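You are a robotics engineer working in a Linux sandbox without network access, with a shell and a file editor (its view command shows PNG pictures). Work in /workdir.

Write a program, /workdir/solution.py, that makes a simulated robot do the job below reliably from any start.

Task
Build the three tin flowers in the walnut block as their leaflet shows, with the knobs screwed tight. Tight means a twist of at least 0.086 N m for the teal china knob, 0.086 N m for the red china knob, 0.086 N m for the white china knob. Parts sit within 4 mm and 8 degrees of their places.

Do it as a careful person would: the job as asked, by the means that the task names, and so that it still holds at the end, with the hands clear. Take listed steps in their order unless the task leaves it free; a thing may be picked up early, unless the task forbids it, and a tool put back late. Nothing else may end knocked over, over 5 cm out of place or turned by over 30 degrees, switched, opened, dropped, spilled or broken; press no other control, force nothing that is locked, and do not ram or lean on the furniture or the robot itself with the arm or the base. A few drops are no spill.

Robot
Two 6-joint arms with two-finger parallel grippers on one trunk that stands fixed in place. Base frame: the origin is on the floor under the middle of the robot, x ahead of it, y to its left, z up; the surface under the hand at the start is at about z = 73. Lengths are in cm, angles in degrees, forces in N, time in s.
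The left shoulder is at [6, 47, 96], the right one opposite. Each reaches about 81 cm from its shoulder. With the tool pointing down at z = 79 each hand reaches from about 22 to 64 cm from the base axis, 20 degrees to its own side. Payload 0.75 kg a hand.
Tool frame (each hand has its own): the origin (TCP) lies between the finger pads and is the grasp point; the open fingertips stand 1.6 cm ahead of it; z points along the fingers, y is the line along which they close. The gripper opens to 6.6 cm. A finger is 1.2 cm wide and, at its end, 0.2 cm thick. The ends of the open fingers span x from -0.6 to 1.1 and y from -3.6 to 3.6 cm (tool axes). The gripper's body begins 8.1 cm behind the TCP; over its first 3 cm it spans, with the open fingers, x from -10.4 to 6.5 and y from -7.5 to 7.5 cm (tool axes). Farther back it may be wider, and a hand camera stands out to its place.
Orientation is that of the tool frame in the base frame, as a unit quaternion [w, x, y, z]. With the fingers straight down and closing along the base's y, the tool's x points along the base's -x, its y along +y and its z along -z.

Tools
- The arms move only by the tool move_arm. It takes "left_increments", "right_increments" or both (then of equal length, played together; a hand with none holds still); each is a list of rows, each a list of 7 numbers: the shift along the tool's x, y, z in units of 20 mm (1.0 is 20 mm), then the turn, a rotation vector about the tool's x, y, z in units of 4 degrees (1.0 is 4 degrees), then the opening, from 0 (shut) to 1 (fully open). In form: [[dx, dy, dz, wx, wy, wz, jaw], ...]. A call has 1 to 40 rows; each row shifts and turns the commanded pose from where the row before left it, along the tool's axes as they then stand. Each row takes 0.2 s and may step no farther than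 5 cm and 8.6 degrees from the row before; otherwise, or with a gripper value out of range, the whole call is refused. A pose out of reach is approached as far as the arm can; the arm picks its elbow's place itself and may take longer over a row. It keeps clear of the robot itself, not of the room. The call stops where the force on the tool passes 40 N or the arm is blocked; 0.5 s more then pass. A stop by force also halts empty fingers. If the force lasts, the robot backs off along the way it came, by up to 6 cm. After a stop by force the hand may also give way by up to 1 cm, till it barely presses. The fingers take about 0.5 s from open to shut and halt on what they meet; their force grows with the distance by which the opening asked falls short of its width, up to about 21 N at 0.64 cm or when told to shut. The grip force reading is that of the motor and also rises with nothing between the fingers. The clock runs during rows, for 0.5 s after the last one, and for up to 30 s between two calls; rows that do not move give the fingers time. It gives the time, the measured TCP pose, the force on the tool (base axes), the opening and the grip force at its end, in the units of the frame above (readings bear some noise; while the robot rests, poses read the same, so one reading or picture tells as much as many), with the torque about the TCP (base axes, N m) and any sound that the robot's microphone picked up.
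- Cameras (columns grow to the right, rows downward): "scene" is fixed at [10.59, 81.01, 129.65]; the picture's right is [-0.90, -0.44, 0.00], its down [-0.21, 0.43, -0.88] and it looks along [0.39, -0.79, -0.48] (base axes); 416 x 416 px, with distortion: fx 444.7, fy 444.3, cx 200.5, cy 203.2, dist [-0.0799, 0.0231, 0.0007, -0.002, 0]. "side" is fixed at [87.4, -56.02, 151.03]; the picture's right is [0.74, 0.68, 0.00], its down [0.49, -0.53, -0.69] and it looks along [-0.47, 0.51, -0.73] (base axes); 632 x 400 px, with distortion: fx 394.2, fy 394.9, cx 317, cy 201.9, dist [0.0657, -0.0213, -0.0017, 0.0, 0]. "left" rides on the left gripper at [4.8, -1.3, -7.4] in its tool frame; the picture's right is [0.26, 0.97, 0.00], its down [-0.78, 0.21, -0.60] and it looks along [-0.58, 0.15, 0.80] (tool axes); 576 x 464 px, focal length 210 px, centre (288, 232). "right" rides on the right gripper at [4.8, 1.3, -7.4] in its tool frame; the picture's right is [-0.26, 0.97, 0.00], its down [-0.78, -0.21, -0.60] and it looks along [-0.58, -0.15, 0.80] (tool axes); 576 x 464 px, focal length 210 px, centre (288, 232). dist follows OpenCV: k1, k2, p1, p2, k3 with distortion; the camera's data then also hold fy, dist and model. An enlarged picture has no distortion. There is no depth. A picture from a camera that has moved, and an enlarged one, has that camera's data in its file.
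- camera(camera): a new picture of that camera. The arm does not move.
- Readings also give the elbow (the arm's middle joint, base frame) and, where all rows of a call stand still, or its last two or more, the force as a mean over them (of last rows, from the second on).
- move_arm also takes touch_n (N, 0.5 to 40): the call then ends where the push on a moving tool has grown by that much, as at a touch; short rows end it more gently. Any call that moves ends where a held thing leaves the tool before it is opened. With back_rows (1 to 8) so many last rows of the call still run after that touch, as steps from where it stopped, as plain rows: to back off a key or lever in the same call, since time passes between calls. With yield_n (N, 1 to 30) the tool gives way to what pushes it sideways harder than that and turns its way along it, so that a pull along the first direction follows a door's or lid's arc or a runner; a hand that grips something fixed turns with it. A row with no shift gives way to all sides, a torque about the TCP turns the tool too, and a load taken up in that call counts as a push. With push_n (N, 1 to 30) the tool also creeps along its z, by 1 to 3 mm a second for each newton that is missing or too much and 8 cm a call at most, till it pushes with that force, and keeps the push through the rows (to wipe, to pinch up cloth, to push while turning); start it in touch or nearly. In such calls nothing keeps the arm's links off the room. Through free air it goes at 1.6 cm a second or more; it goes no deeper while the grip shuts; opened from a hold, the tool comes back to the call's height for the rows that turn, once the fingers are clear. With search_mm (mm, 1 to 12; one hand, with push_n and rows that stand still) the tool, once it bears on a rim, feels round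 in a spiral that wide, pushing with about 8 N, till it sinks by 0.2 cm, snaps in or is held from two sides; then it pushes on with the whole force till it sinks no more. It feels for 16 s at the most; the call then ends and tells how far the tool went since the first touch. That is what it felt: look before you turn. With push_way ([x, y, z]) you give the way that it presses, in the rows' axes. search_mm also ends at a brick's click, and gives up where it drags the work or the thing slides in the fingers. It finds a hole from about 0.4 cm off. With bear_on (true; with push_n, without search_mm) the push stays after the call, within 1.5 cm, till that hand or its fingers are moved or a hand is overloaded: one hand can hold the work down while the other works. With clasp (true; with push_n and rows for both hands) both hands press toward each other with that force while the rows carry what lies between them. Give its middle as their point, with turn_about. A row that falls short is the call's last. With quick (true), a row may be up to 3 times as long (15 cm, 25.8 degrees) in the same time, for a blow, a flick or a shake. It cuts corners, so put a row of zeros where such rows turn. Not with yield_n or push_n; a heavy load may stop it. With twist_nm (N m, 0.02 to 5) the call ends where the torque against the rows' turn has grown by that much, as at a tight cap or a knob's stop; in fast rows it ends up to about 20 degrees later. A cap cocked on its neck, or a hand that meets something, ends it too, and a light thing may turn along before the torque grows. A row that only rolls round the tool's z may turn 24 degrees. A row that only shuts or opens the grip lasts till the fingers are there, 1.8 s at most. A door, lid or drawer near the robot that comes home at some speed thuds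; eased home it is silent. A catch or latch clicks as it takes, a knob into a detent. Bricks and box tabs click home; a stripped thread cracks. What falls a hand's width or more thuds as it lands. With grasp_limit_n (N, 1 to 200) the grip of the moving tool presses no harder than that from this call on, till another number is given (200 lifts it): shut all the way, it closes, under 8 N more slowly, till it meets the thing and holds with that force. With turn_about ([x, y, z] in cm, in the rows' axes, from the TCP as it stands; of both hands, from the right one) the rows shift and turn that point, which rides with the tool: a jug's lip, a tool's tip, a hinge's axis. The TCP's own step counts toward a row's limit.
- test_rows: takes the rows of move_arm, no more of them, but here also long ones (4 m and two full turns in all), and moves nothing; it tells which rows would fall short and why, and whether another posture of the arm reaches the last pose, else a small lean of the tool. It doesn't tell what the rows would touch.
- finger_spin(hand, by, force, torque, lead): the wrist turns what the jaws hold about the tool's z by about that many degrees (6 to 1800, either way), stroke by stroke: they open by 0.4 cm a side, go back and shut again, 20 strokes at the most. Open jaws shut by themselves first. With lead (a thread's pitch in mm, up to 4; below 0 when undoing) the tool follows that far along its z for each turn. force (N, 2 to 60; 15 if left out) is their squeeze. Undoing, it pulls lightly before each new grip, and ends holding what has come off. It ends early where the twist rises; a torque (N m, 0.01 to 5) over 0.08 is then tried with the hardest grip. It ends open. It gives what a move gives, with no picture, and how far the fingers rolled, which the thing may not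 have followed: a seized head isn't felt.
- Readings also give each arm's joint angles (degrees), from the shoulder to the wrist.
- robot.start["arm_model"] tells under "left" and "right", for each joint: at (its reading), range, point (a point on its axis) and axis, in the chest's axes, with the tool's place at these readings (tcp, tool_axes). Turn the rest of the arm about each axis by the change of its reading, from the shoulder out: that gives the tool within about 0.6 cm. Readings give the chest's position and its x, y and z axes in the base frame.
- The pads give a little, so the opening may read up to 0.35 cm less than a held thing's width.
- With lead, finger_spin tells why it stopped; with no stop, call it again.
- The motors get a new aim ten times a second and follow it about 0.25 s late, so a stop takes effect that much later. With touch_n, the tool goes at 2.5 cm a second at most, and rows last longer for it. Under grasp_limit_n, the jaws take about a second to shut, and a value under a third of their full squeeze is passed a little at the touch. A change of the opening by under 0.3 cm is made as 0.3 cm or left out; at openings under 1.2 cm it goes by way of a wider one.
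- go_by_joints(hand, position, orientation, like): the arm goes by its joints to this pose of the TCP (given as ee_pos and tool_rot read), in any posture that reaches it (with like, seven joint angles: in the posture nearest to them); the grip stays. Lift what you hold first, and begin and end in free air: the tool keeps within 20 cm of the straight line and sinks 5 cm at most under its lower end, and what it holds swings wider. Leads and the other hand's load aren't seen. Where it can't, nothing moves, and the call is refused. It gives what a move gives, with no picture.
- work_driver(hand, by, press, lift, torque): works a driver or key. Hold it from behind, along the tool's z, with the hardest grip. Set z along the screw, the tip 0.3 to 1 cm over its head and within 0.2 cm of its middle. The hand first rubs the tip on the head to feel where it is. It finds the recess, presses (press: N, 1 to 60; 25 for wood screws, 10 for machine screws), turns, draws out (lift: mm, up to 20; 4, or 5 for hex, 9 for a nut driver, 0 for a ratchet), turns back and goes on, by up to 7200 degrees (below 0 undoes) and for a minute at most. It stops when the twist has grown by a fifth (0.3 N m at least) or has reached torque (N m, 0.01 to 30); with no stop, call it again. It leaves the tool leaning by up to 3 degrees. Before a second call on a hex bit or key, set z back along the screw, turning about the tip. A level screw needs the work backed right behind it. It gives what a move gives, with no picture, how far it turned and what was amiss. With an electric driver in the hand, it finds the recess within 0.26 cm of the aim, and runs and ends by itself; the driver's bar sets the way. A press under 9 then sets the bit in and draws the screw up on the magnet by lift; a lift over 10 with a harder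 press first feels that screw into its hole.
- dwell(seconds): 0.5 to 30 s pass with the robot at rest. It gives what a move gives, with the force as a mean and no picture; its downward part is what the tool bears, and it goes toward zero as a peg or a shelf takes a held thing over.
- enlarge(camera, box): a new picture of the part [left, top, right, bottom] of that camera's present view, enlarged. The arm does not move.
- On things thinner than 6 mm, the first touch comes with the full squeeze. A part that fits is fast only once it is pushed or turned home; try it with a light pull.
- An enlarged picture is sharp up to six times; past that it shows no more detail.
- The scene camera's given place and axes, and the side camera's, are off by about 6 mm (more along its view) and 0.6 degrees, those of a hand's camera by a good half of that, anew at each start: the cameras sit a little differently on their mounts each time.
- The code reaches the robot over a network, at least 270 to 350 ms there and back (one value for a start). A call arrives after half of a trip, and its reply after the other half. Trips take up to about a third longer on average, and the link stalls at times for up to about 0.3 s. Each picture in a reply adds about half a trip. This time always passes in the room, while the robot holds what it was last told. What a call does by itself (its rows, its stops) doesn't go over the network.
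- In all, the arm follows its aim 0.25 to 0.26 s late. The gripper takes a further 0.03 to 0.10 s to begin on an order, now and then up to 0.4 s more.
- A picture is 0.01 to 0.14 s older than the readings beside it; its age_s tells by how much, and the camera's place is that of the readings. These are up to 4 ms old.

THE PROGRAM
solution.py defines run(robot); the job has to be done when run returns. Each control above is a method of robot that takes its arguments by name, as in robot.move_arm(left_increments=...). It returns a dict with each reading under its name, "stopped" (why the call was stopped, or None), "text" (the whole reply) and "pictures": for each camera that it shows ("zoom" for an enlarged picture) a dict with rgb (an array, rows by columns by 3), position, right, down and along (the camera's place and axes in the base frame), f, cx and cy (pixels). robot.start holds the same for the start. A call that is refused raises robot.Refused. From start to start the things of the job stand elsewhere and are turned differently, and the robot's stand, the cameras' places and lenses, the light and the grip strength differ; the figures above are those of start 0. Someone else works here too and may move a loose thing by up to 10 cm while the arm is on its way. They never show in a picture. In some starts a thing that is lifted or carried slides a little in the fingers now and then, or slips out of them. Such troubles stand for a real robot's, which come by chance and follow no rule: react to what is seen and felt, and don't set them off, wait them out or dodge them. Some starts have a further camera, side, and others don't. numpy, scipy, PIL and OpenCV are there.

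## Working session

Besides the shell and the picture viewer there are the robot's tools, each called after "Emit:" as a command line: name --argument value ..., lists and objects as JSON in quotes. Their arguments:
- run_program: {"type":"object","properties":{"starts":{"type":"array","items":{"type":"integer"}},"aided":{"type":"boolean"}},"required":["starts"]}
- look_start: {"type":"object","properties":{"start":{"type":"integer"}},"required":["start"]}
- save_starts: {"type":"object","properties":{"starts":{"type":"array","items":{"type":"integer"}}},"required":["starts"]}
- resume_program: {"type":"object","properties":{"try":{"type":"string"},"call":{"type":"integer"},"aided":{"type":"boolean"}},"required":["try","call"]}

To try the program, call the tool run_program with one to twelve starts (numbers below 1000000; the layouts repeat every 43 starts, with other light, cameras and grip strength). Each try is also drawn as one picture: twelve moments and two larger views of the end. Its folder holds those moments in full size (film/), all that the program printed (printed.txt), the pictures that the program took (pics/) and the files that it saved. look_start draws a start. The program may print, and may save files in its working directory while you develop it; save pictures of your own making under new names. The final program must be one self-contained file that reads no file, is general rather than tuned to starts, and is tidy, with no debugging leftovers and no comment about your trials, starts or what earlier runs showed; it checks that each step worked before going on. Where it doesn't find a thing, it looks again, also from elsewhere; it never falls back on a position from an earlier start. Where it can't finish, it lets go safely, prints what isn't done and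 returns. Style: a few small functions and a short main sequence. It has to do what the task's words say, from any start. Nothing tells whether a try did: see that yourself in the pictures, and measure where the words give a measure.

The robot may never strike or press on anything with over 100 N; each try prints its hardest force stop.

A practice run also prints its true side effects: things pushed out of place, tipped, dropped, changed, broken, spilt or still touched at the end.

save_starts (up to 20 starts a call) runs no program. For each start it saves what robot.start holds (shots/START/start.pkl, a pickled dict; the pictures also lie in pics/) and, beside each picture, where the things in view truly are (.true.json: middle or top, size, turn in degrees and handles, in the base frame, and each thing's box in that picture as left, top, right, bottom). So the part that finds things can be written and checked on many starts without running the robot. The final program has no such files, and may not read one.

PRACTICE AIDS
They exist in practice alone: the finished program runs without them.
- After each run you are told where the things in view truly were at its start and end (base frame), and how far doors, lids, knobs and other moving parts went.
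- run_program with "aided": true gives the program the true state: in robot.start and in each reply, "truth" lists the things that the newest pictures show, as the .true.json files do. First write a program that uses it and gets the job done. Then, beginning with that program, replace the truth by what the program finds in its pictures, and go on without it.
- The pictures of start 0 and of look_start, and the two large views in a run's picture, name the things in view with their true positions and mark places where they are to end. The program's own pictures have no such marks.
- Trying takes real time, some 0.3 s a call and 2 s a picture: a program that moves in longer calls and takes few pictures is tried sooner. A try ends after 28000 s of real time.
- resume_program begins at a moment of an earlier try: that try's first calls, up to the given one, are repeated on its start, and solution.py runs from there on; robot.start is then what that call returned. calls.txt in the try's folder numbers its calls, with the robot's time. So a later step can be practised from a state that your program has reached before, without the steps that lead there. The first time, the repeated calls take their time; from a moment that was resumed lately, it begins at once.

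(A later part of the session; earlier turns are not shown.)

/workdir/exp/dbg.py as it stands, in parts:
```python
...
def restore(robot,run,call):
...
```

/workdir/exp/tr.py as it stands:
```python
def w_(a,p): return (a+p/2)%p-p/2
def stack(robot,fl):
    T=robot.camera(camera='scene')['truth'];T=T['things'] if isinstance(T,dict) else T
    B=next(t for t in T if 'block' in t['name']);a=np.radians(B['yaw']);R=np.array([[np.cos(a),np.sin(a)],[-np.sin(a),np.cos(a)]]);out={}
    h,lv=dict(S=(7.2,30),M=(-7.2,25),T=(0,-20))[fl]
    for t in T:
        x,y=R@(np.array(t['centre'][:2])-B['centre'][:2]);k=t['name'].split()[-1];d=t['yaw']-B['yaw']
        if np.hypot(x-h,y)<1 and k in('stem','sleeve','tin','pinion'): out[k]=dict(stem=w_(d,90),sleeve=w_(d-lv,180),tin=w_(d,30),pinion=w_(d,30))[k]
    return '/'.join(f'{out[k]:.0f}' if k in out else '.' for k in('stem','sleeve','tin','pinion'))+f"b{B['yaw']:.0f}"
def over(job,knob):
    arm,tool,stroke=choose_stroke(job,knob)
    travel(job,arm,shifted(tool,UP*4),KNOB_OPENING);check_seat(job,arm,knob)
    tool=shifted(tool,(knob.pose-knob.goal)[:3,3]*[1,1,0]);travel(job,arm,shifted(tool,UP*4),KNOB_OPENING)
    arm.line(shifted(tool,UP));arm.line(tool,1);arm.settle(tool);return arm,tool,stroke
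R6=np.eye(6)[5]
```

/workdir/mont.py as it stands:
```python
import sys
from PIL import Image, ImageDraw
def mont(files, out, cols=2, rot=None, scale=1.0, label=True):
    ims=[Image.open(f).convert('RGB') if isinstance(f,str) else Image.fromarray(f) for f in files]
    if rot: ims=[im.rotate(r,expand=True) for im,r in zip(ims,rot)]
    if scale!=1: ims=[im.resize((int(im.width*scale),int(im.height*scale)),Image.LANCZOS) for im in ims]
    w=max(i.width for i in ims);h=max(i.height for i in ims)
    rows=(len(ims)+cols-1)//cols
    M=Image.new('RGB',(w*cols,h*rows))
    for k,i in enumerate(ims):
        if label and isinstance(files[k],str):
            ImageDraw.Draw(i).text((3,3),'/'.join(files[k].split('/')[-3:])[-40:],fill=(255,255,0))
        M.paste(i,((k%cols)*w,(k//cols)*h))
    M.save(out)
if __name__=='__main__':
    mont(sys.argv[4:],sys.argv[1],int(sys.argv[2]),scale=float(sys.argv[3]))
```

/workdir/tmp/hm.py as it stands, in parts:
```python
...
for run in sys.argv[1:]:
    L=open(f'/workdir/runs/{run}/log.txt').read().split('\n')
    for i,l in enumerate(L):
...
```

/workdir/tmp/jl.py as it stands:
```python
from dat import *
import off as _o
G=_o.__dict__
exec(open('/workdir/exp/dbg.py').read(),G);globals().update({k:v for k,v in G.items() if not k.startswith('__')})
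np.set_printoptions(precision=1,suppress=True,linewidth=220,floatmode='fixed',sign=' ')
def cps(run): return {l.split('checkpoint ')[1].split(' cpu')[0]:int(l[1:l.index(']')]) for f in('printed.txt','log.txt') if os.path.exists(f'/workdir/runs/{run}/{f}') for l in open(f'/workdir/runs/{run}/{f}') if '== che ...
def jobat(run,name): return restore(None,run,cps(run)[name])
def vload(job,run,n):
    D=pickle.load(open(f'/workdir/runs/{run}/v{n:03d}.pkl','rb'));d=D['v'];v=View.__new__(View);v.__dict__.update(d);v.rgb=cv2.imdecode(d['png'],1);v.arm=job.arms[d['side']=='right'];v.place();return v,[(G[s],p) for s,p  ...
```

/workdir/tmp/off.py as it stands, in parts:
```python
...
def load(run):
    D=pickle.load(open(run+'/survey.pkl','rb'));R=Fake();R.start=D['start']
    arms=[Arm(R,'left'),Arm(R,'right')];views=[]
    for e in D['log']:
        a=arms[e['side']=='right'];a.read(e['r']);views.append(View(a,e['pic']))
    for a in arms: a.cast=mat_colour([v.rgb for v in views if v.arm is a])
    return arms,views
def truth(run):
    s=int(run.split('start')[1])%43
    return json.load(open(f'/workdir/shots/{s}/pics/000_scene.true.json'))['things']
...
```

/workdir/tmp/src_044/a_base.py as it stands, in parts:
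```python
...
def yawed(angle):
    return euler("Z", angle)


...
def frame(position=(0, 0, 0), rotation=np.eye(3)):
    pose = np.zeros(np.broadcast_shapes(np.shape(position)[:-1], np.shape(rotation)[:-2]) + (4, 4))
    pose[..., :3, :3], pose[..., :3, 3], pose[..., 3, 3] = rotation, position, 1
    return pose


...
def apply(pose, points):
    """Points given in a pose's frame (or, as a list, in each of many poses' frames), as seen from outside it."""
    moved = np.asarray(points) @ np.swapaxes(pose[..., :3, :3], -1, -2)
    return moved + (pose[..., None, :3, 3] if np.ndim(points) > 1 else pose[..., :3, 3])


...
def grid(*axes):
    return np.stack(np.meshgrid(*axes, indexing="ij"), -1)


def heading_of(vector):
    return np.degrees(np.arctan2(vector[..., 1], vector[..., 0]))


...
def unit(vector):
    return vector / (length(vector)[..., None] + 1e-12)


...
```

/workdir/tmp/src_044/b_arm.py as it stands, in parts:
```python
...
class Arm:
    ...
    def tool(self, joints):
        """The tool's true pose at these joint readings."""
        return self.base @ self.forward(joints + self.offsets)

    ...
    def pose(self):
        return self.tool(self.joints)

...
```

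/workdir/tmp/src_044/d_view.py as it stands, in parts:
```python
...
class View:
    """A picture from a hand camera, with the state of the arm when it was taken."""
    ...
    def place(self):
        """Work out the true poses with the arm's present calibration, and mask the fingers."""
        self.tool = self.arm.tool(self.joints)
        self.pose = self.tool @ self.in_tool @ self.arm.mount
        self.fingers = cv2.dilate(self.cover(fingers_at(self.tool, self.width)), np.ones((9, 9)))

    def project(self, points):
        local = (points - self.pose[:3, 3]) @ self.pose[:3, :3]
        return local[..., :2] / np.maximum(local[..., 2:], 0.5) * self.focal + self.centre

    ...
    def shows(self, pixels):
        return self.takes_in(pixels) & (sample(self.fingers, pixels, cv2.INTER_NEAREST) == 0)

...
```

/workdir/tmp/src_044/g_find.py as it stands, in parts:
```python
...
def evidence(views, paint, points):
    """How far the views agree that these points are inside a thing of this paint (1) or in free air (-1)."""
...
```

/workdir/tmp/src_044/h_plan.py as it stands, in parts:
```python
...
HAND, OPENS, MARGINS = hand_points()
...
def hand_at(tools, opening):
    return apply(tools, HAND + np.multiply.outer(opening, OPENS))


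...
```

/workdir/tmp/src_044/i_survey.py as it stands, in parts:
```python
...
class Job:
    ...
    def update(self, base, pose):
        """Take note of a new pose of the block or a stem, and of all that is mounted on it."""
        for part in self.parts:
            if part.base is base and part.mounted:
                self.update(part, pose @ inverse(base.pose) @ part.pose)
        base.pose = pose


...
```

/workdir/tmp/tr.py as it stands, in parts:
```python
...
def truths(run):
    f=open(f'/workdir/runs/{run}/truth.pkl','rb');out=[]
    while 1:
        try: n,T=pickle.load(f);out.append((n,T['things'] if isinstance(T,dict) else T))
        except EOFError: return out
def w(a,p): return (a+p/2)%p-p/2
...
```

```bash
cd /workdir/tmp; export OMP_NUM_THREADS=1; cat off.py; cat > pl.py <<'E'
from jl import *
import glob
def sview(job,d):
    v=View.__new__(View);v.__dict__.update(d);v.rgb=cv2.imdecode(d['png'],1);v.arm=job.arms[d['side']=='right'];v.place();return v
for f in sorted(glob.glob('/workdir/runs/0[34]*/survey*.pkl')):
    run=f.split('/')[3];n=int(f[-8:-4])
    if run<'034' or n>900: continue
    try: job=restore(None,run,n)
    except Exception as e: print(run,n,'x',repr(e)[:50]);continue
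    views=[sview(job,d) for d in pickle.load(open(f,'rb'))[:26]]
    def brass(pose):
        patch = apply(pose, grid(np.linspace(-3, 3, 13), [-3.8], [2.3, 2.65, 3.0]).reshape(-1, 3))
        facing = [view for view in views if unit(patch.mean(0) - view.pose[:3, 3]) @ pose[:3, 1] > 0.2]
        return evidence(facing, "brass", patch).mean(),sum(v.shows(v.project(patch)).mean()>.5 for v in facing)
    b=job.block.pose
    print(run,n,b[:2,3],'%4.0f'%heading_of(b[:3,0]),'%.2f %d'%brass(b),'| %.2f %d'%brass(b@frame(rotation=yawed(180))),flush=True)
E
timeout 550 python3 pl.py
```

```text
import sys,glob,pickle,json,time; sys.path.insert(0,'/workdir')
from mont import mont
for f in sorted(glob.glob('/workdir/src/[a-y]_*.py')): exec(compile(open(f).read(),f,'exec'))
np.set_printoptions(precision=2,suppress=True,linewidth=220,floatmode='fixed',sign=' ')
class Fake: pass
def load(run):
    D=pickle.load(open(run+'/survey.pkl','rb'));R=Fake();R.start=D['start']
    arms=[Arm(R,'left'),Arm(R,'right')];views=[]
    for e in D['log']:
        a=arms[e['side']=='right'];a.read(e['r']);views.append(View(a,e['pic']))
    for a in arms: a.cast=mat_colour([v.rgb for v in views if v.arm is a])
    return arms,views
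def truth(run):
    s=int(run.split('start')[1])%43
    return json.load(open(f'/workdir/shots/{s}/pics/000_scene.true.json'))['things']
def outline(im,mask,col=(255,0,0)):
    cs,_=cv2.findContours(mask.astype('u1'),cv2.RETR_LIST,cv2.CHAIN_APPROX_NONE);cv2.drawContours(im,cs,-1,col,1);return im
034_start105 138 [ 9.9 -3.0] -106 0.88 8 | -0.36 1
034_start106 138 [ 4.9 -4.4]  159 0.81 6 | -0.86 7
034_start109 137 [-0.7 -6.1] -179 0.92 5 | -0.80 5
034_start109 303 [-0.7 -6.1] -179 0.81 7 | -0.82 6
034_start112 138 [-2.1 -0.2]  -26 0.60 4 | -0.78 6
034_start112 336 [-5.4  3.7]  -55 0.62 3 | -0.62 3
034_start87 132 [-1.1 -1.1]  129 0.64 3 | -0.80 5
034_start88 138 [ 3.5 -0.0]  -90 0.48 3 | -0.54 2
034_start89 138 [ 3.6 -0.1]  -90 0.77 7 | 0.00 0
034_start89 308 [ 3.6  0.0]  -90 0.64 10 | 0.00 0
034_start91 131 [ 3.5 -0.0]  -90 0.35 4 | -0.54 2
034_start93 136 [ 2.4 -6.4]    7 0.89 6 | -0.78 6
034_start96 135 [ 4.5 -7.7] -178 0.94 8 | -0.79 5
035_start100 134 [ 3.6 -0.0]  -90 0.74 4 | 0.00 0
035_start104 136 [ 3.6 -0.0]  -90 0.78 3 | 0.00 0
035_start104 299 [ 3.6  0.0]  -90 0.57 8 | 0.00 0
035_start107 137 [ 3.6 -0.0]  -90 0.70 4 | 0.00 0
035_start107 649 [-9.8 -2.9]  -89 0.00 0 | -0.57 3
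035_start108 137 [ 3.6 -0.0]  -90 0.72 9 | 0.00 0
035_start110 139 [ 3.5  0.0]  -90 0.85 3 | 0.00 0
035_start110 302 [ 3.6 -0.1]  -90 0.68 6 | 0.00 0
035_start155 138 [-2.1 -0.2]  -26 0.67 4 | -0.81 7
035_start155 318 [-3.1  1.5]  -36 0.55 6 | -0.75 5
035_start155 465 [ 5.6  0.8]  -36 0.76 9 | -0.79 6
035_start86 139 [ 3.6 -0.0]  -90 0.68 4 | 0.00 0
035_start86 660 [-9.6 -2.8]  -89 0.00 0 | -0.62 3
035_start90 134 [ 3.5 -0.0]  -90 0.30 4 | -0.54 2
035_start92 137 [ 3.5  0.0]  -90 0.33 4 | -0.53 2
035_start94 136 [ 3.6 -0.0]  -90 0.86 10 | 0.00 0
035_start95 137 [ 3.6 -0.0]  -90 0.84 5 | 0.00 0
035_start95 560 [-9.7 -2.8]  -88 0.00 0 | -0.62 3
035_start98 134 [ 3.5 -0.0]  -90 0.60 3 | -0.54 2
036_start173 138 [-1.1 -1.1]  129 0.60 4 | -0.80 5
036_start179 133 [ 2.4 -6.4]    7 0.88 6 | -0.82 7
036_start180 135 [ 3.6  0.0]  -90 0.83 10 | 0.00 0
036_start180 312 [ 0.4  4.2]  -90 0.65 9 | 0.00 0
036_start182 136 [ 4.5 -7.7] -178 0.94 9 | -0.78 5
036_start192 137 [ 4.9 -4.4]  159 0.87 6 | -0.88 9
036_start198 138 [-2.1 -0.2]  -26 0.62 4 | -0.81 7
037_start216 137 [-1.0 -1.1]  129 0.50 3 | -0.80 5
037_start216 408 [-9.7 -3.2]   94 -0.30 4 | 0.00 0
037_start217 137 [ 3.5 -0.0]  -90 0.48 3 | -0.54 2
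037_start220 128 [ 3.5 -0.0]  -90 0.37 4 | -0.54 2
037_start222 135 [ 2.4 -6.4]    8 0.90 6 | -0.82 7
037_start225 135 [ 4.5 -7.7] -178 0.93 8 | -0.79 6
037_start225 629 [-10.5  -3.5]  -93 0.81 2 | -0.53 2
037_start230 138 [ 3.6 -0.0]  -90 0.69 8 | 0.00 0
037_start230 451 [-9.6  1.8]  -91 0.78 2 | -0.53 2
037_start230 586 [-9.6  1.8]  -91 0.06 2 | -0.63 3
037_start230 720 [-9.6  1.8]  -91 -0.03 3 | -0.68 4
037_start230 853 [-9.6  1.9]  -91 0.69 2 | -0.53 2
037_start232 138 [ 3.6 -0.0]  -90 0.55 5 | 0.00 0
037_start232 653 [-9.2 -2.9]  -88 0.00 0 | -0.62 3
037_start234 137 [ 9.9 -3.0] -106 0.86 8 | -0.36 1
037_start235 137 [ 4.9 -4.4]  159 0.75 6 | -0.87 8
037_start238 137 [-0.7 -6.2] -180 0.90 5 | -0.80 5
037_start238 557 [-9.7 -7.8]  -92 0.00 0 | -0.61 3
037_start238 801 [-9.7 -7.8]  -92 0.00 0 | -0.62 3
037_start241 137 [-2.1 -0.2]  -26 0.64 4 | -0.78 6
037_start241 657 [-9.6  6.6]  -87 0.00 0 | -0.66 4
037_start242 136 [ 3.6 -0.0]  -90 0.71 8 | 0.00 0
037_start242 438 [-9.7  1.7]  -91 0.21 2 | -0.53 2
037_start242 797 [-9.7  1.7]  -91 -0.30 2 | -0.69 4
042_start230 649 [-9.7  1.8]  -91 0.05 2 | -0.69 4
044_start216 137 [-1.1 -1.1]  129 0.54 3 | -0.80 5
044_start225 135 [ 4.5 -7.7] -178 0.92 8 | -0.79 6
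044_start235 138 [ 4.9 -4.4]  159 0.79 6 | -0.87 9
044_start235 400 [-9.5  2.0]  -86 0.00 0 | -0.30 4
044_start235 631 [-8.6  1.6]   98 0.00 4 | -0.14 0
044_start235 841 [-8.5  1.6]   98 0.04 2 | -0.61 2
044_start238 133 [-0.7 -6.2] -180 0.90 5 | -0.80 5
044_start238 412 [-8.0 -7.8] -105 0.61 2 | -0.53 2
044_start241 137 [-2.1 -0.2]  -26 0.63 4 | -0.78 6
044_start241 426 [-9.7  6.8]  -85 0.00 0 | -0.68 4
044_start242 136 [ 3.6 -0.0]  -90 0.73 8 | 0.00 0
044_start242 307 [ 3.6 -0.0]  -90 0.82 6 | 0.00 0
044_start242 732 [-9.6  1.5]  -91 -0.06 2 | -0.62 3
044_start266 135 [ 3.6 -0.0]  -90 0.58 10 | 0.00 0
044_start266 439 [-9.5  6.3]  -89 -0.18 2 | -0.62 3
044_start267 135 [ 3.6 -0.0]  -90 0.61 6 | 0.00 0
044_start267 558 [-9.8 -3.0]  -89 0.00 0 | -0.52 2
044_start267 735 [-9.8 -3.0]  -89 0.00 0 | -0.68 4
044_start269 136 [ 3.5 -0.0]  -90 0.79 5 | 0.00 0
044_start275 137 [ 3.6 -0.0]  -90 0.58 5 | 0.00 0
044_start275 315 [ 0.7  5.5]  -90 0.88 3 | 0.00 0
044_start279 138 [ 3.6 -0.0]  -90 0.39 4 | 0.00 0
044_start280 137 [ 3.6 -0.0]  -90 0.80 9 | 0.00 0
```

```bash
cd /workdir; python3 - <<'E'
import sys;sys.path.insert(0,'tmp')
from tr import *
for run,a,b in(('044_start216',260,400),('044_start280',295,410)):
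    print(run);B=None
    for n,T in truths(run):
        B=next((t for t in T if 'block' in t['name']),B)
        if a<n<b: print(n,len(T),{k:round(v) for k,v in stack(T,B).items()},np.round(B['centre'][:2],2),B['yaw'])
E
sed -n '/checkpoint tall stem/,/checkpoint brass tin/p' runs/044_start280/log.txt | cut -c1-200 | grep -v -e '  at ' -e width -e held -e above
```

```text
044_start216
265 16 {'Mste': 0, 'Ssle': 12, 'Tste': 0, 'Sste': 0} [34.2 -3.2] 94.0
267 16 {'Mste': 0, 'Ssle': 12, 'Tste': 0, 'Sste': 0} [34.2 -3.2] 94.0
274 16 {'Mste': 0, 'Ssle': 12, 'Tste': 0, 'Sste': 0} [34.2 -3.2] 94.0
281 16 {'Mste': 0, 'Ssle': 12, 'Tste': 0, 'Sste': 0} [34.2 -3.2] 94.0
290 16 {'Mste': 0, 'Ssle': 12, 'Tste': 0, 'Sste': 0} [34.2 -3.2] 94.0
292 16 {'Mste': 0, 'Ssle': 12, 'Tste': 0, 'Sste': 0} [34.2 -3.2] 94.0
300 16 {'Mste': 0, 'Ssle': 12, 'Tste': 0, 'Sste': 0, 'Msle': 5} [34.2 -3.2] 94.0
303 16 {'Mste': 0, 'Ssle': 12, 'Tste': 0, 'Sste': 0, 'Msle': 5} [34.2 -3.2] 94.0
313 16 {'Mste': 0, 'Ssle': 12, 'Tste': 0, 'Sste': 0, 'Msle': 5} [34.2 -3.2] 94.0
315 16 {'Mste': 0, 'Ssle': 12, 'Tste': 0, 'Sste': 0, 'Msle': 5} [34.2 -3.2] 94.0
323 16 {'Mste': 0, 'Ssle': 12, 'Tste': 0, 'Tsle': 6, 'Sste': 0, 'Msle': 5} [34.2 -3.2] 94.0
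325 16 {'Mste': 0, 'Ssle': 12, 'Tste': 0, 'Tsle': 6, 'Sste': 0, 'Msle': 5} [34.2 -3.2] 94.0
335 16 {'Mste': 0, 'Ssle': 12, 'Tste': 0, 'Tsle': 6, 'Sste': 0, 'Msle': 5} [34.2 -3.2] 94.0
338 16 {'Mste': 0, 'Ssle': 12, 'Tste': 0, 'Tsle': 6, 'Sste': 0, 'Msle': 5} [34.2 -3.2] 94.0
349 16 {'Mste': 0, 'Ssle': 12, 'Tste': 0, 'Tsle': 6, 'Sste': 0, 'Msle': 5} [34.2 -3.2] 94.0
351 16 {'Mste': 0, 'Ssle': 12, 'Tste': 0, 'Tsle': 6, 'Sste': 0, 'Msle': 5} [34.2 -3.2] 94.0
360 16 {'Mste': 0, 'Ssle': 12, 'Tste': 0, 'Tsle': 6, 'Sste': 0, 'Msle': 5} [34.2 -3.2] 94.0
362 16 {'Mste': 0, 'Ssle': 12, 'Tste': 0, 'Tsle': 6, 'Sste': 0, 'Msle': 5} [34.2 -3.2] 94.0
373 16 {'Mste': 0, 'Ssle': 67, 'Tste': 0, 'Tsle': 6, 'Sste': -3, 'Msle': 5} [34.2 -3.2] 94.0
376 16 {'Mste': 0, 'Ssle': 67, 'Tste': 0, 'Tsle': 6, 'Sste': -3, 'Msle': 5} [34.2 -3.2] 94.0
386 16 {'Mste': 0, 'Ssle': 67, 'Tste': 0, 'Tsle': 6, 'Sste': -3, 'Msle': 5} [34.2 -3.2] 94.0
388 16 {'Mste': 0, 'Ssle': 67, 'Tste': 0, 'Tsle': 6, 'Sste': -3, 'Msle': 5} [34.2 -3.2] 94.0
395 16 {'Mste': 0, 'Ssle': 68, 'Tste': 0, 'Tsle': 6, 'Sste': -2, 'Msle': 5, 'Stin': 12} [34.2 -3.2] 94.0
397 16 {'Mste': 0, 'Ssle': 68, 'Tste': 0, 'Tsle': 6, 'Sste': -2, 'Msle': 5, 'Stin': 12} [34.2 -3.2] 94.0
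044_start280
301 16 {'Mste': 1, 'Ssle': 10, 'Tste': 0, 'Sste': 0} [39.3 -2.4] -89.0
303 16 {'Mste': 1, 'Ssle': 10, 'Tste': 0, 'Sste': 0} [39.3 -2.4] -89.0
310 16 {'Mste': 1, 'Ssle': 10, 'Tste': 0, 'Sste': 0} [39.3 -2.4] -89.0
312 16 {'Mste': 1, 'Ssle': 10, 'Tste': 0, 'Sste': 0} [39.3 -2.4] -89.0
321 16 {'Mste': 0, 'Ssle': 10, 'Tste': 0, 'Sste': 0, 'Msle': 6} [39.3 -2.4] -89.0
323 16 {'Mste': 0, 'Ssle': 10, 'Tste': 0, 'Sste': 0, 'Msle': 6} [39.3 -2.4] -89.0
332 16 {'Mste': 0, 'Ssle': 10, 'Tste': 0, 'Sste': 0, 'Msle': 6} [39.3 -2.4] -89.0
334 16 {'Mste': 0, 'Ssle': 10, 'Tste': 0, 'Sste': 0, 'Msle': 6} [39.3 -2.4] -89.0
343 16 {'Mste': 0, 'Ssle': 10, 'Tste': 0, 'Tsle': 7, 'Sste': 0, 'Msle': 6} [39.3 -2.4] -89.0
345 16 {'Mste': 0, 'Ssle': 10, 'Tste': 0, 'Tsle': 7, 'Sste': 0, 'Msle': 6} [39.3 -2.4] -89.0
355 16 {'Mste': 0, 'Ssle': 10, 'Tste': 0, 'Tsle': 7, 'Sste': 0, 'Msle': 6} [39.3 -2.4] -89.0
357 16 {'Mste': 0, 'Ssle': 10, 'Tste': 0, 'Tsle': 7, 'Sste': 0, 'Msle': 6} [39.3 -2.4] -89.0
365 16 {'Mste': 0, 'Ssle': 10, 'Tste': 0, 'Tsle': 7, 'Sste': 0, 'Msle': 6} [39.3 -2.4] -89.0
367 16 {'Mste': 0, 'Ssle': 10, 'Tste': 0, 'Tsle': 7, 'Sste': 0, 'Msle': 6} [39.3 -2.4] -89.0
377 16 {'Mste': 0, 'Ssle': 10, 'Tste': 0, 'Tsle': 7, 'Sste': 0, 'Msle': 6} [39.3 -2.4] -89.0
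379 16 {'Mste': 0, 'Ssle': 10, 'Tste': 0, 'Tsle': 7, 'Sste': 0, 'Msle': 6} [39.3 -2.4] -89.0
388 16 {'Mste': 0, 'Ssle': -3, 'Tste': 0, 'Tsle': 6, 'Sste': 0, 'Msle': 6} [39.3 -2.4] -89.0
391 16 {'Mste': 0, 'Ssle': -3, 'Tste': 0, 'Tsle': 6, 'Sste': 0, 'Msle': 6} [39.3 -2.4] -89.0
399 16 {'Mste': 0, 'Ssle': -3, 'Tste': 0, 'Tsle': 6, 'Sste': 0, 'Msle': 6} [39.3 -2.4] -89.0
401 16 {'Mste': 0, 'Ssle': -3, 'Tste': 0, 'Tsle': 6, 'Sste': 0, 'Msle': 6} [39.3 -2.4] -89.0
409 16 {'Mste': 0, 'Ssle': -3, 'Tste': 0, 'Tsle': 6, 'Sste': 0, 'Msle': 6, 'Stin': 12} [39.3 -2.4] -89.0
[284] == checkpoint tall stem cpu 81 t 565.4 
[284] fetch short flower's leaf sleeve ((left True inf) (right True inf) (left False 15.17) (left False 17.66)) (1.68 0.00) 
[284] fetch middle flower's leaf sleeve ((left True 5.28) (right True inf) (left False 5.29) (left False 7.57)) (1.68 0.00) 
[284] fetch tall flower's leaf sleeve ((left True 3.79) (right True inf) (left False 6.96) (left False 7.57)) (1.68 0.00) 
[284] pick short flower's leaf sleeve left [-3.06 16.71 -0.02] tilt 0.04 lean 45.00 az 210 
[286]    seen 0.84 d[ 0.05 -0.09  0.01] r[ 0.1 -0.1  0.1]  #29
[292]    seat 1.67 release 0.00 heading -17.43 
[294]    base short stem 0.76 d[ 0.11 -0.02  0.  ] r[-0. -0. -0.]  #32
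[297]    engage [ 0.1   0.07 -0.81] (-3.00 8.80 -1.20) 1.46 
[298]    home [ 0.05 -0.01  0.19] (-2.30 10.00 0.10) 1.46 [-71.44  56.86  56.38  53.03  46.76 -80.15] 
[301]    sits short flower's leaf sleeve 0.81 (0.04 -1.56)  #33
[301] == checkpoint short flower's leaf sleeve cpu 90 t 610.3 
[301] fetch middle flower's leaf sleeve ((left True 0.10) (right True inf)) (0.05 1.04) 
[301] fetch tall flower's leaf sleeve ((left True 12.11) (right True inf) (left False 11.51) (left False inf)) (0.05 1.04) 
[301] pick middle flower's leaf sleeve left [-11.37  25.29   0.  ] tilt 0.00 lean 7.50 az 180 
[303]    seen 0.79 d[ 0.   -0.05 -0.  ] r[-0.  -0.   0.2]  #34
[310]    seat 0.05 release 0.00 heading -58.33 
[312]    base middle stem 0.69 d[ 0.04  0.01 -0.  ] r[-0.  0.  0.]  #37
[317]    engage [ 0.01 -0.   -0.76] (-6.70 8.10 -3.50) 1.49 
[318]    home [ 0.04 -0.03  0.13] (-7.30 9.60 -2.20) 1.49 [-53.47  40.99  75.3    3.47  55.01   6.93] 
[321]    sits middle flower's leaf sleeve 0.76 (0.04 0.06)  #38
[321] == checkpoint middle flower's leaf sleeve cpu 95 t 657.5 
[321] fetch tall flower's leaf sleeve ((left True 11.32) (right True inf) (left False 15.47) (left False 19.85)) (0.83 0.84) 
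[321] pick tall flower's leaf sleeve left [ 1.08 38.66 -0.47] tilt 90.34 lean -45.00 az 90 
[323]    seen 0.79 d[ 0.08 -0.14 -0.03] r[ 0.1 -0.4 -0.1]  #39
[332]    seat 2.42 release 0.00 heading 166.37 
[334]    base tall stem 0.83 d[ 0.11 -0.02  0.  ] r[-0.1 -0.1 -0. ]  #42
[339]    engage [ 0.02 -0.01 -0.75] (1.00 -3.00 0.20) 1.49 
[340]    home [ 0.14 -0.13  0.24] (-3.60 9.70 1.80) 1.49 [-69.96  45.5   80.4   63.65  41.42  83.85] 
[343]    sits tall flower's leaf sleeve 0.77 (0.16 0.54)  #43
[343] == checkpoint tall flower's leaf sleeve cpu 100 t 708.2 
[343] fetch middle flower's spindle ((left True 0.00) (right True inf)) (0.00 0.42) 
[343] pick middle flower's spindle left [-10.18  16.71   0.04] tilt 0.01 lean 0.00 az 210 
[345]    seen 0.80 d[ 0.05 -0.09  0.01] r[ 0.1 -0.1 15.1]  #44
[355]    seat 0.00 release 0.00 heading -163.68 
[357]    base middle stem 0.68 d[0.02 0.01 0.01] r[-0.  0. -0.]  #47
[361]    engage [-0.02 -0.03 -0.84] (-6.60 7.90 -3.10) 1.77 
[362]    home [0.09 0.03 0.21] (1.30 -1.00 1.00) 1.77 [-53.7   43.6   64.26   3.94  70.84 111.84] 
[365]    sits middle flower's spindle 0.79 (0.19 0)  #48
[365] == checkpoint middle flower's spindle cpu 102 t 755.9 
[365] fetch tall flower's spindle ((left True 2.83) (right True inf) (left False 5.16) (left False 6.07)) (0.41 0.11) 
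[365] pick tall flower's spindle left [15.09  2.62 -0.04] tilt 0.03 lean 37.50 az 210 
[367]    seen 0.82 d[ 0.07 -0.1   0.02] r[ 0.  -0.1 -0.4]  #49
[377]    seat 1.15 release 0.00 heading -31.02 
[379]    base tall stem 0.83 d[-0.04 -0.04 -0.  ] r[ 0. -0. -0.]  #52
[384]    engage [ 0.14 -0.01 -0.56] (1.60 -4.30 0.00) 1.71 
[385]    home [-0.   -0.05  0.25] (-2.40 6.90 -2.20) 1.71 [-64.84  35.25  82.16  39.84  34.83 -56.07] 
[388]    sits tall flower's spindle 0.84 (0.13 0)  #53
[388] == checkpoint tall flower's spindle cpu 107 t 805.4 
[388] fetch brass tin ((left True inf) (right True 0.38)) (4.89 0.00) 
[388] pick brass tin right [  9.81 -22.95   0.04] tilt 0.21 lean -15.00 az 240 
[391]    seen 0.82 d[0.06 0.01 0.  ] r[-0.  0. -0.]  #54
[399]    seat 0.19 release 0.00 heading -47.25 
[401]    base short stem 0.64 d[-0.11  0.   -0.04] r[ 0.1 -0.  -0. ]  #57
[405]    engage [-0.19 -0.08 -1.01] (0.90 0.60 -1.00) 5.49 
[406]    home [0.01 0.01 0.1 ] (1.20 -0.30 0.00) 5.49 [42.21 38.28 78.3  14.77 65.15 84.05] 
[409]    sits brass tin 0.81 (0.04 -0.06)  #58
[409] == checkpoint brass tin cpu 110 t 856.7 
```

```bash
cd /workdir; cat > tmp/tr3.py <<'E'
import sys,glob,os,re;sys.path.insert(0,'/workdir/tmp')
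from tr import *
N=0
for f in sorted(glob.glob('/workdir/runs/0[345]*/truth.pkl')):
    run=f.split('/')[3]
    if run<(sys.argv[1] if sys.argv[1:] else '030'): continue
    lf=[p for p in(f'/workdir/runs/{run}/log.txt',f'/workdir/runs/{run}/printed.txt') if os.path.exists(p)][0]
    cps=[(int(l[1:l.index(']')]),l.split('checkpoint ')[1].split(' cpu')[0]) for l in open(lf) if '== checkpoint' in l]
    B=None;last={};N+=1;ln=0
    for n,T in truths(run):
        B=next((t for t in T if 'block' in t['name']),B)
        if B is None: continue
        s=stack(T,B);step=next((nm for c,nm in cps if c>=n),'?')
        if 'knob' in step:
            fl={'whi':'S','tea':'M','red':'T'}[step[:3]]
        else: fl='-'
        for k,v in s.items():
            if k in last and abs(w(v-last[k],30 if k[1:] in('tin','pin') else 180))>3.1 and k[0]!=fl and k[1:]!='ste': print(run,ln,n,step,k,round(last[k]),'->',round(v))
        last=s;ln=n
print(N,'runs')
E
python3 tmp/tr3.py
```

```text
030_start44 433 435 short flower's pinion Ttin 6 -> 1
030_start44 435 438 short flower's pinion Ttin 1 -> 5
030_start48 856 867 middle flower's pinion Mpin 0 -> 4
030_start53 969 980 white knob Ttin 9 -> 4
035_start107 339 351 short flower's leaf sleeve Ssle 19 -> 14
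035_start155 635 647 tall flower's leaf sleeve Tsle 11 -> 3
035_start94 342 353 tall flower's leaf sleeve Tsle -2 -> 5
037_start235 319 329 middle flower's leaf sleeve Msle 13 -> 6
037_start242 459 469 short flower's leaf sleeve Ssle 21 -> 14
038_start235 728 740 squared Spin -12 -> 3
038_start235 728 740 squared Stin 14 -> 0
038_start235 786 795 squared Spin 7 -> 3
038_start235 786 795 squared Ssle 13 -> 9
038_start235 843 856 squared Spin 6 -> 2
038_start235 843 856 squared Ssle 12 -> 8
038_start235 843 856 squared Stin 3 -> -1
038_start235 864 876 squared Spin 2 -> 7
038_start235 864 876 squared Ssle 8 -> 13
038_start235 864 876 squared Stin -1 -> 3
038_start235 892 907 squared Spin 4 -> -2
038_start235 892 907 squared Ssle 11 -> 6
038_start235 892 907 squared Stin 0 -> -5
044_start216 362 373 tall flower's spindle Ssle 12 -> 67
044_start266 290 298 short flower's leaf sleeve Ssle 17 -> 13
044_start267 965 974 white knob Ttin 7 -> 11
044_start280 379 388 tall flower's spindle Ssle 10 -> -3
63 runs
```

```bash
cd /workdir/tmp; export OMP_NUM_THREADS=1; cat > cl.py <<'E'
from jl import *
for run,q in(('044_start216',[-62.33,33.87,77.95,7.93,48.68,152.17]),('044_start280',[-64.84,35.25,82.16,39.84,34.83,-56.07])):
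    job=jobat(run,"tall flower's spindle");arm=job.arms[0];T=arm.tool(np.array(q))
    print(run,T[:3,3],T[:3,2],T[:3,0])
    for p in job.parts:
        if p.mounted:
            t=cKDTree(apply(p.pose,p.shape.skin));d=t.query(hand_at(T,3.05))[0];print('  ',p.name,p.pose[:3,3],round(d.min(),1),HAND[d.argmin()])
E
python3 cl.py; sed -n '358,376p' ../runs/044_start216/calls.txt | cut -c1-220;  sed -n '378,392p' ../runs/044_start280/calls.txt | cut -c1-220; ls ../runs/044_start216 | grep -v -e '^v' -e job; cat ../src/b_arm.py
```

```text
044_start216 [-10.3  -2.7  13.6] [ 0.3 -0.3 -0.9] [ 0.7 -0.6  0.4]
   short stem [-10.2   4.0   1.6] 5.7 [-1.2 -1.1 -0.7]
   middle stem [ -9.2 -10.5   1.6] 5.4 [ 0.9  0.2  1.4]
   tall stem [-9.7 -3.3  1.5] 1.2 [ 0.4 -0.0  1.7]
   short flower's leaf sleeve [-10.1   3.9   4.8] 6.6 [-0.3  0.0  1.7]
   middle flower's leaf sleeve [ -9.2 -10.5   4.8] 6.5 [ 0.0  0.1  1.6]
   tall flower's leaf sleeve [-9.7 -3.3  4.8] 5.0 [-0.2 -0.0  1.7]
   middle flower's spindle [ -9.2 -10.4   7.2] 5.4 [ 0.8 -0.0  1.7]
   tall flower's spindle [-9.7 -3.2  7.2] 0.6 [ 0.4 -0.0  1.3]
044_start280 [-10.1  -7.3  13.6] [ 0.5 -0.3 -0.8] [-0.7  0.4 -0.6]
   short stem [ -9.5 -14.7   1.6] 6.1 [-0.0 -0.2  1.5]
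   middle stem [-9.8 -0.2  1.6] 3.5 [ 1.6  2.0 -2.7]
   tall stem [-9.6 -7.6  1.5] 1.2 [ 0.7  0.0  1.7]
   short flower's leaf sleeve [ -9.5 -14.8   4.9] 6.6 [ 0.7  0.0  1.7]
   middle flower's leaf sleeve [-9.8 -0.3  4.8] 6.3 [ 0.8 -0.0  1.7]
   tall flower's leaf sleeve [-9.6 -7.6  4.9] 4.8 [ 0.7  0.0  1.7]
   middle flower's spindle [-9.8 -0.2  7.2] 4.6 [ 1.4  1.5 -1.5]
   tall flower's spindle [-9.7 -7.6  7.0] 0.6 [ 0.7  0.0  1.7]
358 724.4 s move_arm
359 726.7 s move_arm
360 727.0 s enlarge
361 731.3 s move_arm
362 731.7 s enlarge
363 734.2 s move_arm
364 735.8 s move_arm
365 737.5 s move_arm
366 739.1 s move_arm
367 740.8 s move_arm
368 742.4 s move_arm
369 744.9 s move_arm
370 749.3 s move_arm
371 750.6 s move_arm
372 752.5 s move_arm
373 752.8 s enlarge
374 763.0 s move_arm
375 769.5 s move_arm
376 769.9 s enlarge
378 787.5 s move_arm
379 787.9 s enlarge
380 789.9 s move_arm
381 791.6 s move_arm
382 793.2 s move_arm
383 795.1 s move_arm
384 797.6 s move_arm
385 802.0 s move_arm
386 803.5 s move_arm
387 805.4 s move_arm
388 805.7 s enlarge
389 813.3 s move_arm
390 820.6 s move_arm
391 820.9 s enlarge
392 823.0 s move_arm
calls.txt
film
film.png
log.txt
pics
printed.txt
solution.py
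survey0137.pkl
truth.pkl


# ---------------------------------------------------------------- arms

class Arm:
    """An arm's kinematics, the errors of its readings, and moves that allow for sag and friction."""

    FRICTION = np.array([0.14, 1.05, 0.42, 0.13, 0.17, 0.13])  # how far a joint trails its aim
    LIMITS = np.array([[-150, -95, 35, -120, 18, -168], [150, 67, 160, 120, 121, 168]])
    STRETCHED = 48  # under this elbow angle, the joints' friction alone can read as a force that stops the arm
    TOOL = turn([0, 90, 0])

    def __init__(self, robot, side):
        self.robot, self.side, self.sign = robot, side, 1 if side == "left" else -1
        model = robot.start["arm_model"][side]
        points = np.array([model["point"][k] for k in (1, 3, 5)] + [model["tcp"]]) + robot.start["chest position"]
        links = np.diff(points, axis=0)
        self.shoulder, (self.upper, self.fore, self.hand) = points[0], length(links)
        self.crank = model["at"][3] - np.degrees(np.arccos(unit(links[0]) @ unit(links[1])))
        self.offsets, self.base, self.mount = np.zeros(6), np.eye(4), np.eye(4)  # found by calibration
        self.jaw, self.parked, self.mishaps = 1.0, False, []  # mishaps: tool poses at which a step went wrong
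        self.part, self.load = None, None  # what it holds, and that part's pose in the tool frame
        self.opening = 6.6  # how far the jaws open to let go of that part
        self.cast, self.whole = None, None  # the mat's colour in its camera, and that camera's last whole picture
        self.read(robot.start)
        self.aim = self.joints + self.sag(self.joints)

    def elbow(self, joints):
        waist, upper = np.radians(joints[..., 0]), np.radians(joints[..., 1] + self.crank)
        way = np.stack([np.cos(waist) * np.sin(upper), np.sin(waist) * np.sin(upper), np.cos(upper)], -1)
        return self.shoulder + self.upper * way

    @staticmethod
    def forearm(joints):
        return euler("ZY", joints[..., 0], joints[..., 1] + joints[..., 2] - 90)

    def forward(self, joints):
        forearm = self.forearm(joints)
        tool = forearm @ euler("XYX", *np.moveaxis(joints, -1, 0)[3:]) @ self.TOOL
        return frame(self.elbow(joints) + self.fore * forearm[..., 0] + self.hand * tool[..., 2], tool)

    def backward(self, pose):
        wrist = pose[..., :3, 3] - self.hand * pose[..., :3, 2] - self.shoulder
        cosine = (length(wrist) ** 2 - self.upper ** 2 - self.fore ** 2) / (2 * self.upper * self.fore)
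        bend = np.arccos(np.clip(cosine, -1, 1))
        upper = (np.arctan2(length(wrist[..., :2]), wrist[..., 2])
                 - np.arctan2(self.fore * np.sin(bend), self.upper + self.fore * np.cos(bend)))
        joints = np.stack([heading_of(wrist), np.degrees(upper) - self.crank, np.degrees(bend) + self.crank], -1)
        hand = np.swapaxes(self.forearm(joints), -1, -2) @ pose[..., :3, :3] @ self.TOOL.T
        wrist = (np.arctan2(hand[..., 1, 0], -hand[..., 2, 0]), np.arccos(np.clip(hand[..., 0, 0], -1, 1)),
                 np.arctan2(hand[..., 0, 1], hand[..., 0, 2]))
        return np.concatenate([joints, np.degrees(np.stack(wrist, -1))], -1)

    def tool(self, joints):
        """The tool's true pose at these joint readings."""
        return self.base @ self.forward(joints + self.offsets)

    def solve(self, pose):
        """The joint readings at which the tool truly has this pose."""
        return self.backward(inverse(self.base) @ pose) - self.offsets

    def slack(self, joints):
        """Degrees left to the nearest joint limit."""
        return np.minimum(joints - self.LIMITS[0], self.LIMITS[1] - joints).min(-1)

    def sag(self, joints):
        reach = length(self.forward(joints)[..., :2, 3] - self.shoulder[:2])
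        return np.multiply.outer(reach - 5, [0, -0.035, 0, 0, 0, 0]) + [0, 0, -0.3, 0, 0, 0]

    def read(self, reply):
        self.reply = reply
        rotation = Rotation.from_quat(np.roll(reply[self.side + "_tool_rot"], -1)).as_matrix()
        self.joints = self.backward(frame(reply[self.side + "_ee_pos"], rotation))
        self.width = reply[self.side + "_grip_width"]

    @property
    def pose(self):
        return self.tool(self.joints)

    def sweep(self, start, end):
        """Joint readings evenly spaced after start, up to end."""
        poses = self.forward(np.linspace(start, end, 9))
        turns = turn_of(np.swapaxes(poses[:-1, :3, :3], 1, 2) @ poses[1:, :3, :3])
        count = int(8 * max(length(np.diff(poses[:, :3, 3], axis=0)).max() / 3.5, length(turns).max() / 7)) + 1
        return np.linspace(start, end, count + 1)[1:]

    def send(self, aims, retries=4, **options):
        """Command these joint aims, as steps of the tool from the last aim."""
        rows, last = [], self.forward(self.aim)
        for target in self.forward(np.array(aims)):
            for pose in between(last, target, 4.9, 8.4):
                step, last = inverse(last) @ pose, pose
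                rows.append([*step[:3, 3] / 2, *turn_of(step[:3, :3]) / 4, self.jaw])
        self.aim = np.array(aims[-1])
        for first in range(0, len(rows), 40):
            batch = np.array(rows[first:first + 40]).tolist()
            self.read(self.robot.move_arm(**{self.side + "_increments": batch}, **options))
            if self.reply["stopped"]:
                self.aim = self.joints + self.sag(self.joints)
                if "twist_nm" in options and "torque grew" in self.reply["stopped"]:
                    return
                if retries and self.joints[2] < self.STRETCHED and "force" in self.reply["stopped"]:
                    return self.send(aims[length(aims - self.aim).argmin():], retries - 1, **options)
                raise Trouble(self.reply["stopped"])

    def follow(self, path, free=True):
        """Go through these joint readings, each joint aimed ahead by its friction. Free: it is to touch nothing."""
        way, last, aims = np.zeros(6), self.joints.copy(), []
        for joints, sag in zip(path, self.sag(path)):
            moving = np.abs(joints - last) > 0.05
            way[moving], last[moving] = np.sign(joints - last)[moving], joints[moving]
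            aims.append(joints + sag + way * self.FRICTION)
        self.send(aims + [aims[-1]] * 2 + [aims[-1] - way * self.FRICTION])
        if free:
            miss = path[-1] - self.joints
            self.aim -= miss - np.clip(miss, -0.3, 0.3) * np.where(way, 0.6, 1)

    def line(self, pose, step=3.0, free=True):
        self.follow(self.solve(between(self.pose, pose, step)), free)

    def settle(self, pose, point=(0, 0, 0), within=0.06, tries=4):
        """Correct until a point that rides with the tool lies within so much of its place, sideways."""
        for _ in range(tries):
            miss = apply(self.pose, point) - apply(pose, point)
            if length(miss[:2]) < within and abs(miss[2]) < 0.2:
                return
            self.line(pose)
        if length(apply(self.pose, point) - apply(pose, point)) > 0.8:
            raise Trouble("the hand does not get to its place")

    def grip(self, opening, *onward, **options):
        """Set the jaws to an opening, then go on to these joint aims, if any."""
        self.jaw = float(np.clip(opening / 6.6, 0, 1))
        self.send([self.aim, self.aim, *onward], **options)
```

```bash
cd /workdir/runs; for s in 238 275 242 267 241 266; do echo "=== $s"; grep -B9 -A3 TROUBLE 044_start$s/log.txt | cut -c1-230; done
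```

```text
=== 238
[258]    dragged d[1.05 0.51 0.14] r[ 0.3  1.6 -1.7] 5.95 0.37 
[261]    base block 0.77 d[ 0.74 -0.4  -0.  ] r[ 0.  -0.  -8.1]  #19
[261] drag right 3 4 (1 0 1) 
[263]    base block 0.81 d[-0.03  0.01  0.  ] r[ 0.   0.  -0.1]  #20
[266]    pinch 5.88 [ 0.04  0.13 -0.3 ] 
[267]    dragged d[ 0.79  0.34 -0.21] r[ 0.1  0.5 -2.3] 5.92 0.06 
[268]    dragged d[ 1.01  0.36 -0.09] r[ 0.5  0.7 -2.3] 5.92 0.17 
[269]    dragged d[1.19 0.49 0.21] r[ 0.5  1.6 -1.7] 5.98 0.41 
[272]    base block 0.31 d[-0.45 -0.16 -0.  ] r[-0.   0.   5.9]  #21
[272] TROUBLE the block is not where it should be ((right [  43.87   47.82   56.31   27.01   95.76 -132.67] 6.61)) 
[412] surveyed block [-8.04 -7.76 -0.  ] -105.27 missing () tilted ((brass tin 34)) 
[418] examine brass tin True 33.74 d[ 0.03  0.   -0.  ] r[   0.4    0.2 -119.9]  #22 #23 #24
[418] drag right 2 3 (1 0 1) 
=== 275
[155] set down copper tin [ -3.  -21.6   0. ] 0.00 0.00 
[159] pick red knob right [-6.91 -6.79 -0.02] tilt 0.02 lean 0.00 az 135 
[161]    seen 0.79 d[ 0.07 -0.01 -0.  ] r[ 0.  -0.   0.3]  #6
[164]    at [ 0.01 -0.02 -0.02] 
[166]    width 2.50 
[168]    held red knob 0.81 d[-0.02 -0.03 -0.01] r[ 0.1  0.2 -0.1]  #7
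[168] set down red knob [ -5.4 -31.2   0. ] 0.00 0.00 
[172] drag left 7 8 (0 1 1) 
[175]    base block 0.29 d[ 0.24  0.08 -0.  ] r[0.  0.  0.2]  #8
[175] TROUBLE the block is not where it should be ((left [-54.28  47.02  64.5   29.87  55.22 -62.56] 6.59)) 
[315] surveyed block [ 0.68  5.46 -0.01] -89.84 missing () tilted ((silver tin 40)) 
[321] examine silver tin True 31.00 d[ 0.26  0.11 -0.43] r[  3.1 -13.5 174. ]  #9 #10 #11
[321] drag left 7 8 (0 1 1) 
=== 242
[146]    held short flower's leaf sleeve 0.78 d[-0.02 -0.06  0.03] r[ 0.1  0.4 -0.2]  #2
[146] set down short flower's leaf sleeve [-3.  25.2  0. ] 0.00 0.00 
[150] pick short flower's pinion right [-14.09  -4.01   0.02] tilt 0.03 lean 0.00 az 75 
[153]    seen 0.81 d[ 0.05 -0.04  0.01] r[-0.  -0.   0.1]  #3
[157]    at [-0.03  0.01  0.02] 
[159]    sunk [ 0.08  0.05 -0.4 ] 1.90 
[161]    width 1.48 
[163]    held short flower's pinion 0.84 d[0.15 0.11 0.03] r[-0.2  0.2 -0.3]  #4
[163] set down short flower's pinion [ -0.6 -42.   -1.2] 0.00 0.01 
[164] TROUBLE stopped in row 8 (right hand): the held thing left the tool; the commanded pose is now the measured one ((right [ 20.64  30.17  95.87  -0.01  54.07 147.41] 0.00)) 
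[171]    sits short flower's pinion 0.17 False  #5 #6
[307] surveyed block [ 3.59 -0.04 -0.02] -89.97 missing () tilted () 
[307] pick short flower's pinion right [-4.78 -7.77 -0.01] tilt 0.01 lean 0.00 az 0 
--
[587]    home [0.1  0.17 0.48] (4.00 6.30 1.00) 5.40 [ 54.09  47.68  54.05   7.32  63.99 151.04] 
[590]    sits copper tin 0.85 (0.15 0.17)  #66
[590] == checkpoint copper tin cpu 152 t 1154.2 
[590] fetch silver tin ((left True inf) (right True 2.32)) (0.41 0.05) 
[590] pick silver tin right [14.72 -7.33 -0.  ] tilt 0.12 lean -30.00 az 135 
[593]    seen 0.82 d[0.02 0.01 0.02] r[-0.  -0.1  0. ]  #67
[598]    at [ 0.   -0.05 -0.01] 
[600]    width 5.45 
[602]    held silver tin 0.85 d[ 0.13 -0.1   0.09] r[-0.4 -0.3 -0.1]  #68
[605] TROUBLE the silver tin slides in the fingers ((right [  34.39   53.48   60.61  -14.24   39.18 -154.61] 6.55)) 
[732] surveyed block [-9.57  1.54 -0.  ] -91.28 missing () tilted () 
[732] fetch silver tin ((left True inf) (right True 2.17)) (0.41 0.05) 
[732] pick silver tin right [14.43 -7.6   0.05] tilt 0.29 lean 30.00 az 195 
=== 267
[403] fetch tall flower's leaf sleeve ((left True 2.69) (right True 15.46) (left False 4.19) (left False 5.87) (right False 11.26) (right False 10.11)) (0.83 0.81) 
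[403] pick tall flower's leaf sleeve left [-11.27  16.66   0.  ] tilt 0.00 lean -7.50 az 180 
[405]    seen 0.80 d[ 0.08  0.01 -0.  ] r[-0. -0.  0.]  #49
[411]    at [-0.1   0.11 -0.1 ] 
[413]    width 1.50 
[415]    held tall flower's leaf sleeve 0.78 d[-0.12  0.   -0.04] r[ 0.3 -0.3 -0.2]  #50
[415]    seat 2.85 release 1.41 heading 77.53 
[417]    held tall flower's leaf sleeve 0.79 d[-0.01  0.01 -0.01] r[ 0.  -0.2 -0. ]  #51
[417]    base tall stem 0.76 d[-0.03  0.05 -0.  ] r[-0.   0.1  0. ]  #52
[423] TROUBLE the hand does not get to its place ((left [ -57.2    42.99   46.48   -9.21   84.53 -134.15] 1.50)) 
[424] set down tall flower's leaf sleeve [-11.4  16.8   0. ] 0.00 0.04 
[558] surveyed block [-9.84 -2.96 -0.  ] -88.93 missing () tilted ((middle flower's spindle 91)) 
[564] examine middle flower's spindle False 90.58 d[0. 0. 0.] r[0. 0. 0.]  #53 #54 #55
--
[590]    base tall stem 0.69 d[ 0.02 -0.03  0.  ] r[ 0.1 -0.1 -0. ]  #61
[596]    above [ 0.02 -0.12  0.91] 
[597]    engage [-0.12  0.04 -0.78] (3.40 -6.00 1.90) 1.50 
[598]    home [-0.11  0.07  0.05] (-0.40 1.40 -2.20) 1.50 [-55.34  43.89  66.83 -16.91  59.5   53.38] 
[601]    sits tall flower's leaf sleeve 0.77 (0.07 2.72)  #62
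[601] == checkpoint tall flower's leaf sleeve cpu 157 t 1223.9 
[601] fetch middle flower's spindle ((left True 6.70) (right True inf) (left False 8.20) (left False 8.98)) (0.00 0.18) 
[601] pick middle flower's spindle left [25.29 29.14 -0.27] tilt 90.58 lean 52.50 az 0 
[603]    seen 0.09 d[-0.27 -0.09  0.02] r[-2.   1.2 -0. ]  #63
[603] TROUBLE the middle flower's spindle is not where it was ((left [-21.3   44.84  84.87  42.58  20.03 108.1 ] 3.10)) 
[735] surveyed block [-9.85 -2.95 -0.01] -89.03 missing () tilted ((middle flower's spindle 89)) 
[741]    gleam (0.05 0.02) 
[741]    gleam () 
=== 241
[279]    above [-0.03  0.02  0.35] 
[280]    engage [-0.06  0.12 -1.1 ] (6.10 -17.30 0.00) 1.48 
[281]    home [-0.1  -0.05  0.22] (-4.30 10.20 1.90) 1.48 [-71.62  55.18  58.2   43.76  55.69 -87.92] 
[284]    sits short flower's leaf sleeve 0.83 (0.05 -1.30)  #29
[284] == checkpoint short flower's leaf sleeve cpu 76 t 546.8 
[284] fetch middle flower's leaf sleeve ((left True 1.84) (right True inf)) (0.04 0.62) 
[284] fetch tall flower's leaf sleeve ((left True 0.09) (right True inf)) (0.04 0.62) 
[284] pick middle flower's leaf sleeve left [-4.24 34.62  0.02] tilt 0.03 lean 7.50 az 0 
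[286]    seen 0.24 d[-0.07  0.24 -0.  ] r[ 0. -0. -0.]  #30
[286] TROUBLE the middle flower's leaf sleeve is not where it was ((left [-29.14  21.81 111.46  -9.8   43.06  18.27] 2.78)) 
[426] surveyed block [-9.68  6.75 -0.  ] -85.40 missing () tilted ((white knob 55)) 
[432] examine white knob True 53.44 d[-0.06  0.07 -0.06] r[ 0.5 -1.2 -0.7]  #31 #32 #33
[432] fetch middle flower's leaf sleeve ((left True 1.84) (right True inf)) (0.04 0.61) 
=== 266
[292]    at [-0.02 -0.01 -0.09] 
[294]    width 1.48 
[295]    home [-0.05  0.03  0.14] (-8.60 -8.60 0.00) 1.48 [47.82 36.49 83.15 -1.06 59.84 98.25] 
[298]    sits short flower's leaf sleeve 0.75 (0.08 0.89)  #36
[298] == checkpoint short flower's leaf sleeve cpu 87 t 596.9 
[298] fetch middle flower's leaf sleeve ((left True inf) (right True 9.06) (right False 10.74) (right False 13.06)) (0.05 1.07) 
[298] fetch tall flower's leaf sleeve ((left True 1.73) (right True inf)) (0.05 1.07) 
[298] pick middle flower's leaf sleeve left [ 2.25 17.63 -0.  ] tilt 0.04 lean 15.00 az 345 
[301]    seen 0.18 d[ 0.17  0.25 -0.  ] r[0.  0.  9.1]  #37
[301] TROUBLE the middle flower's leaf sleeve is not where it was ((left [-42.69  47.41  65.29   4.49  52.92 -10.82] 2.77)) 
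[439] surveyed block [-9.49  6.3  -0.01] -89.33 missing () tilted ((tall flower's pinion 43) (teal knob 91)) 
[445] examine tall flower's pinion True 42.09 d[0.04 0.02 0.03] r[-0.   0.7  0.1]  #38 #39 #40
[451] examine teal knob True 90.05 d[ 0.01  0.02 -0.  ] r[   1.6   -1.6 -178.8]  #41 #42 #43
```

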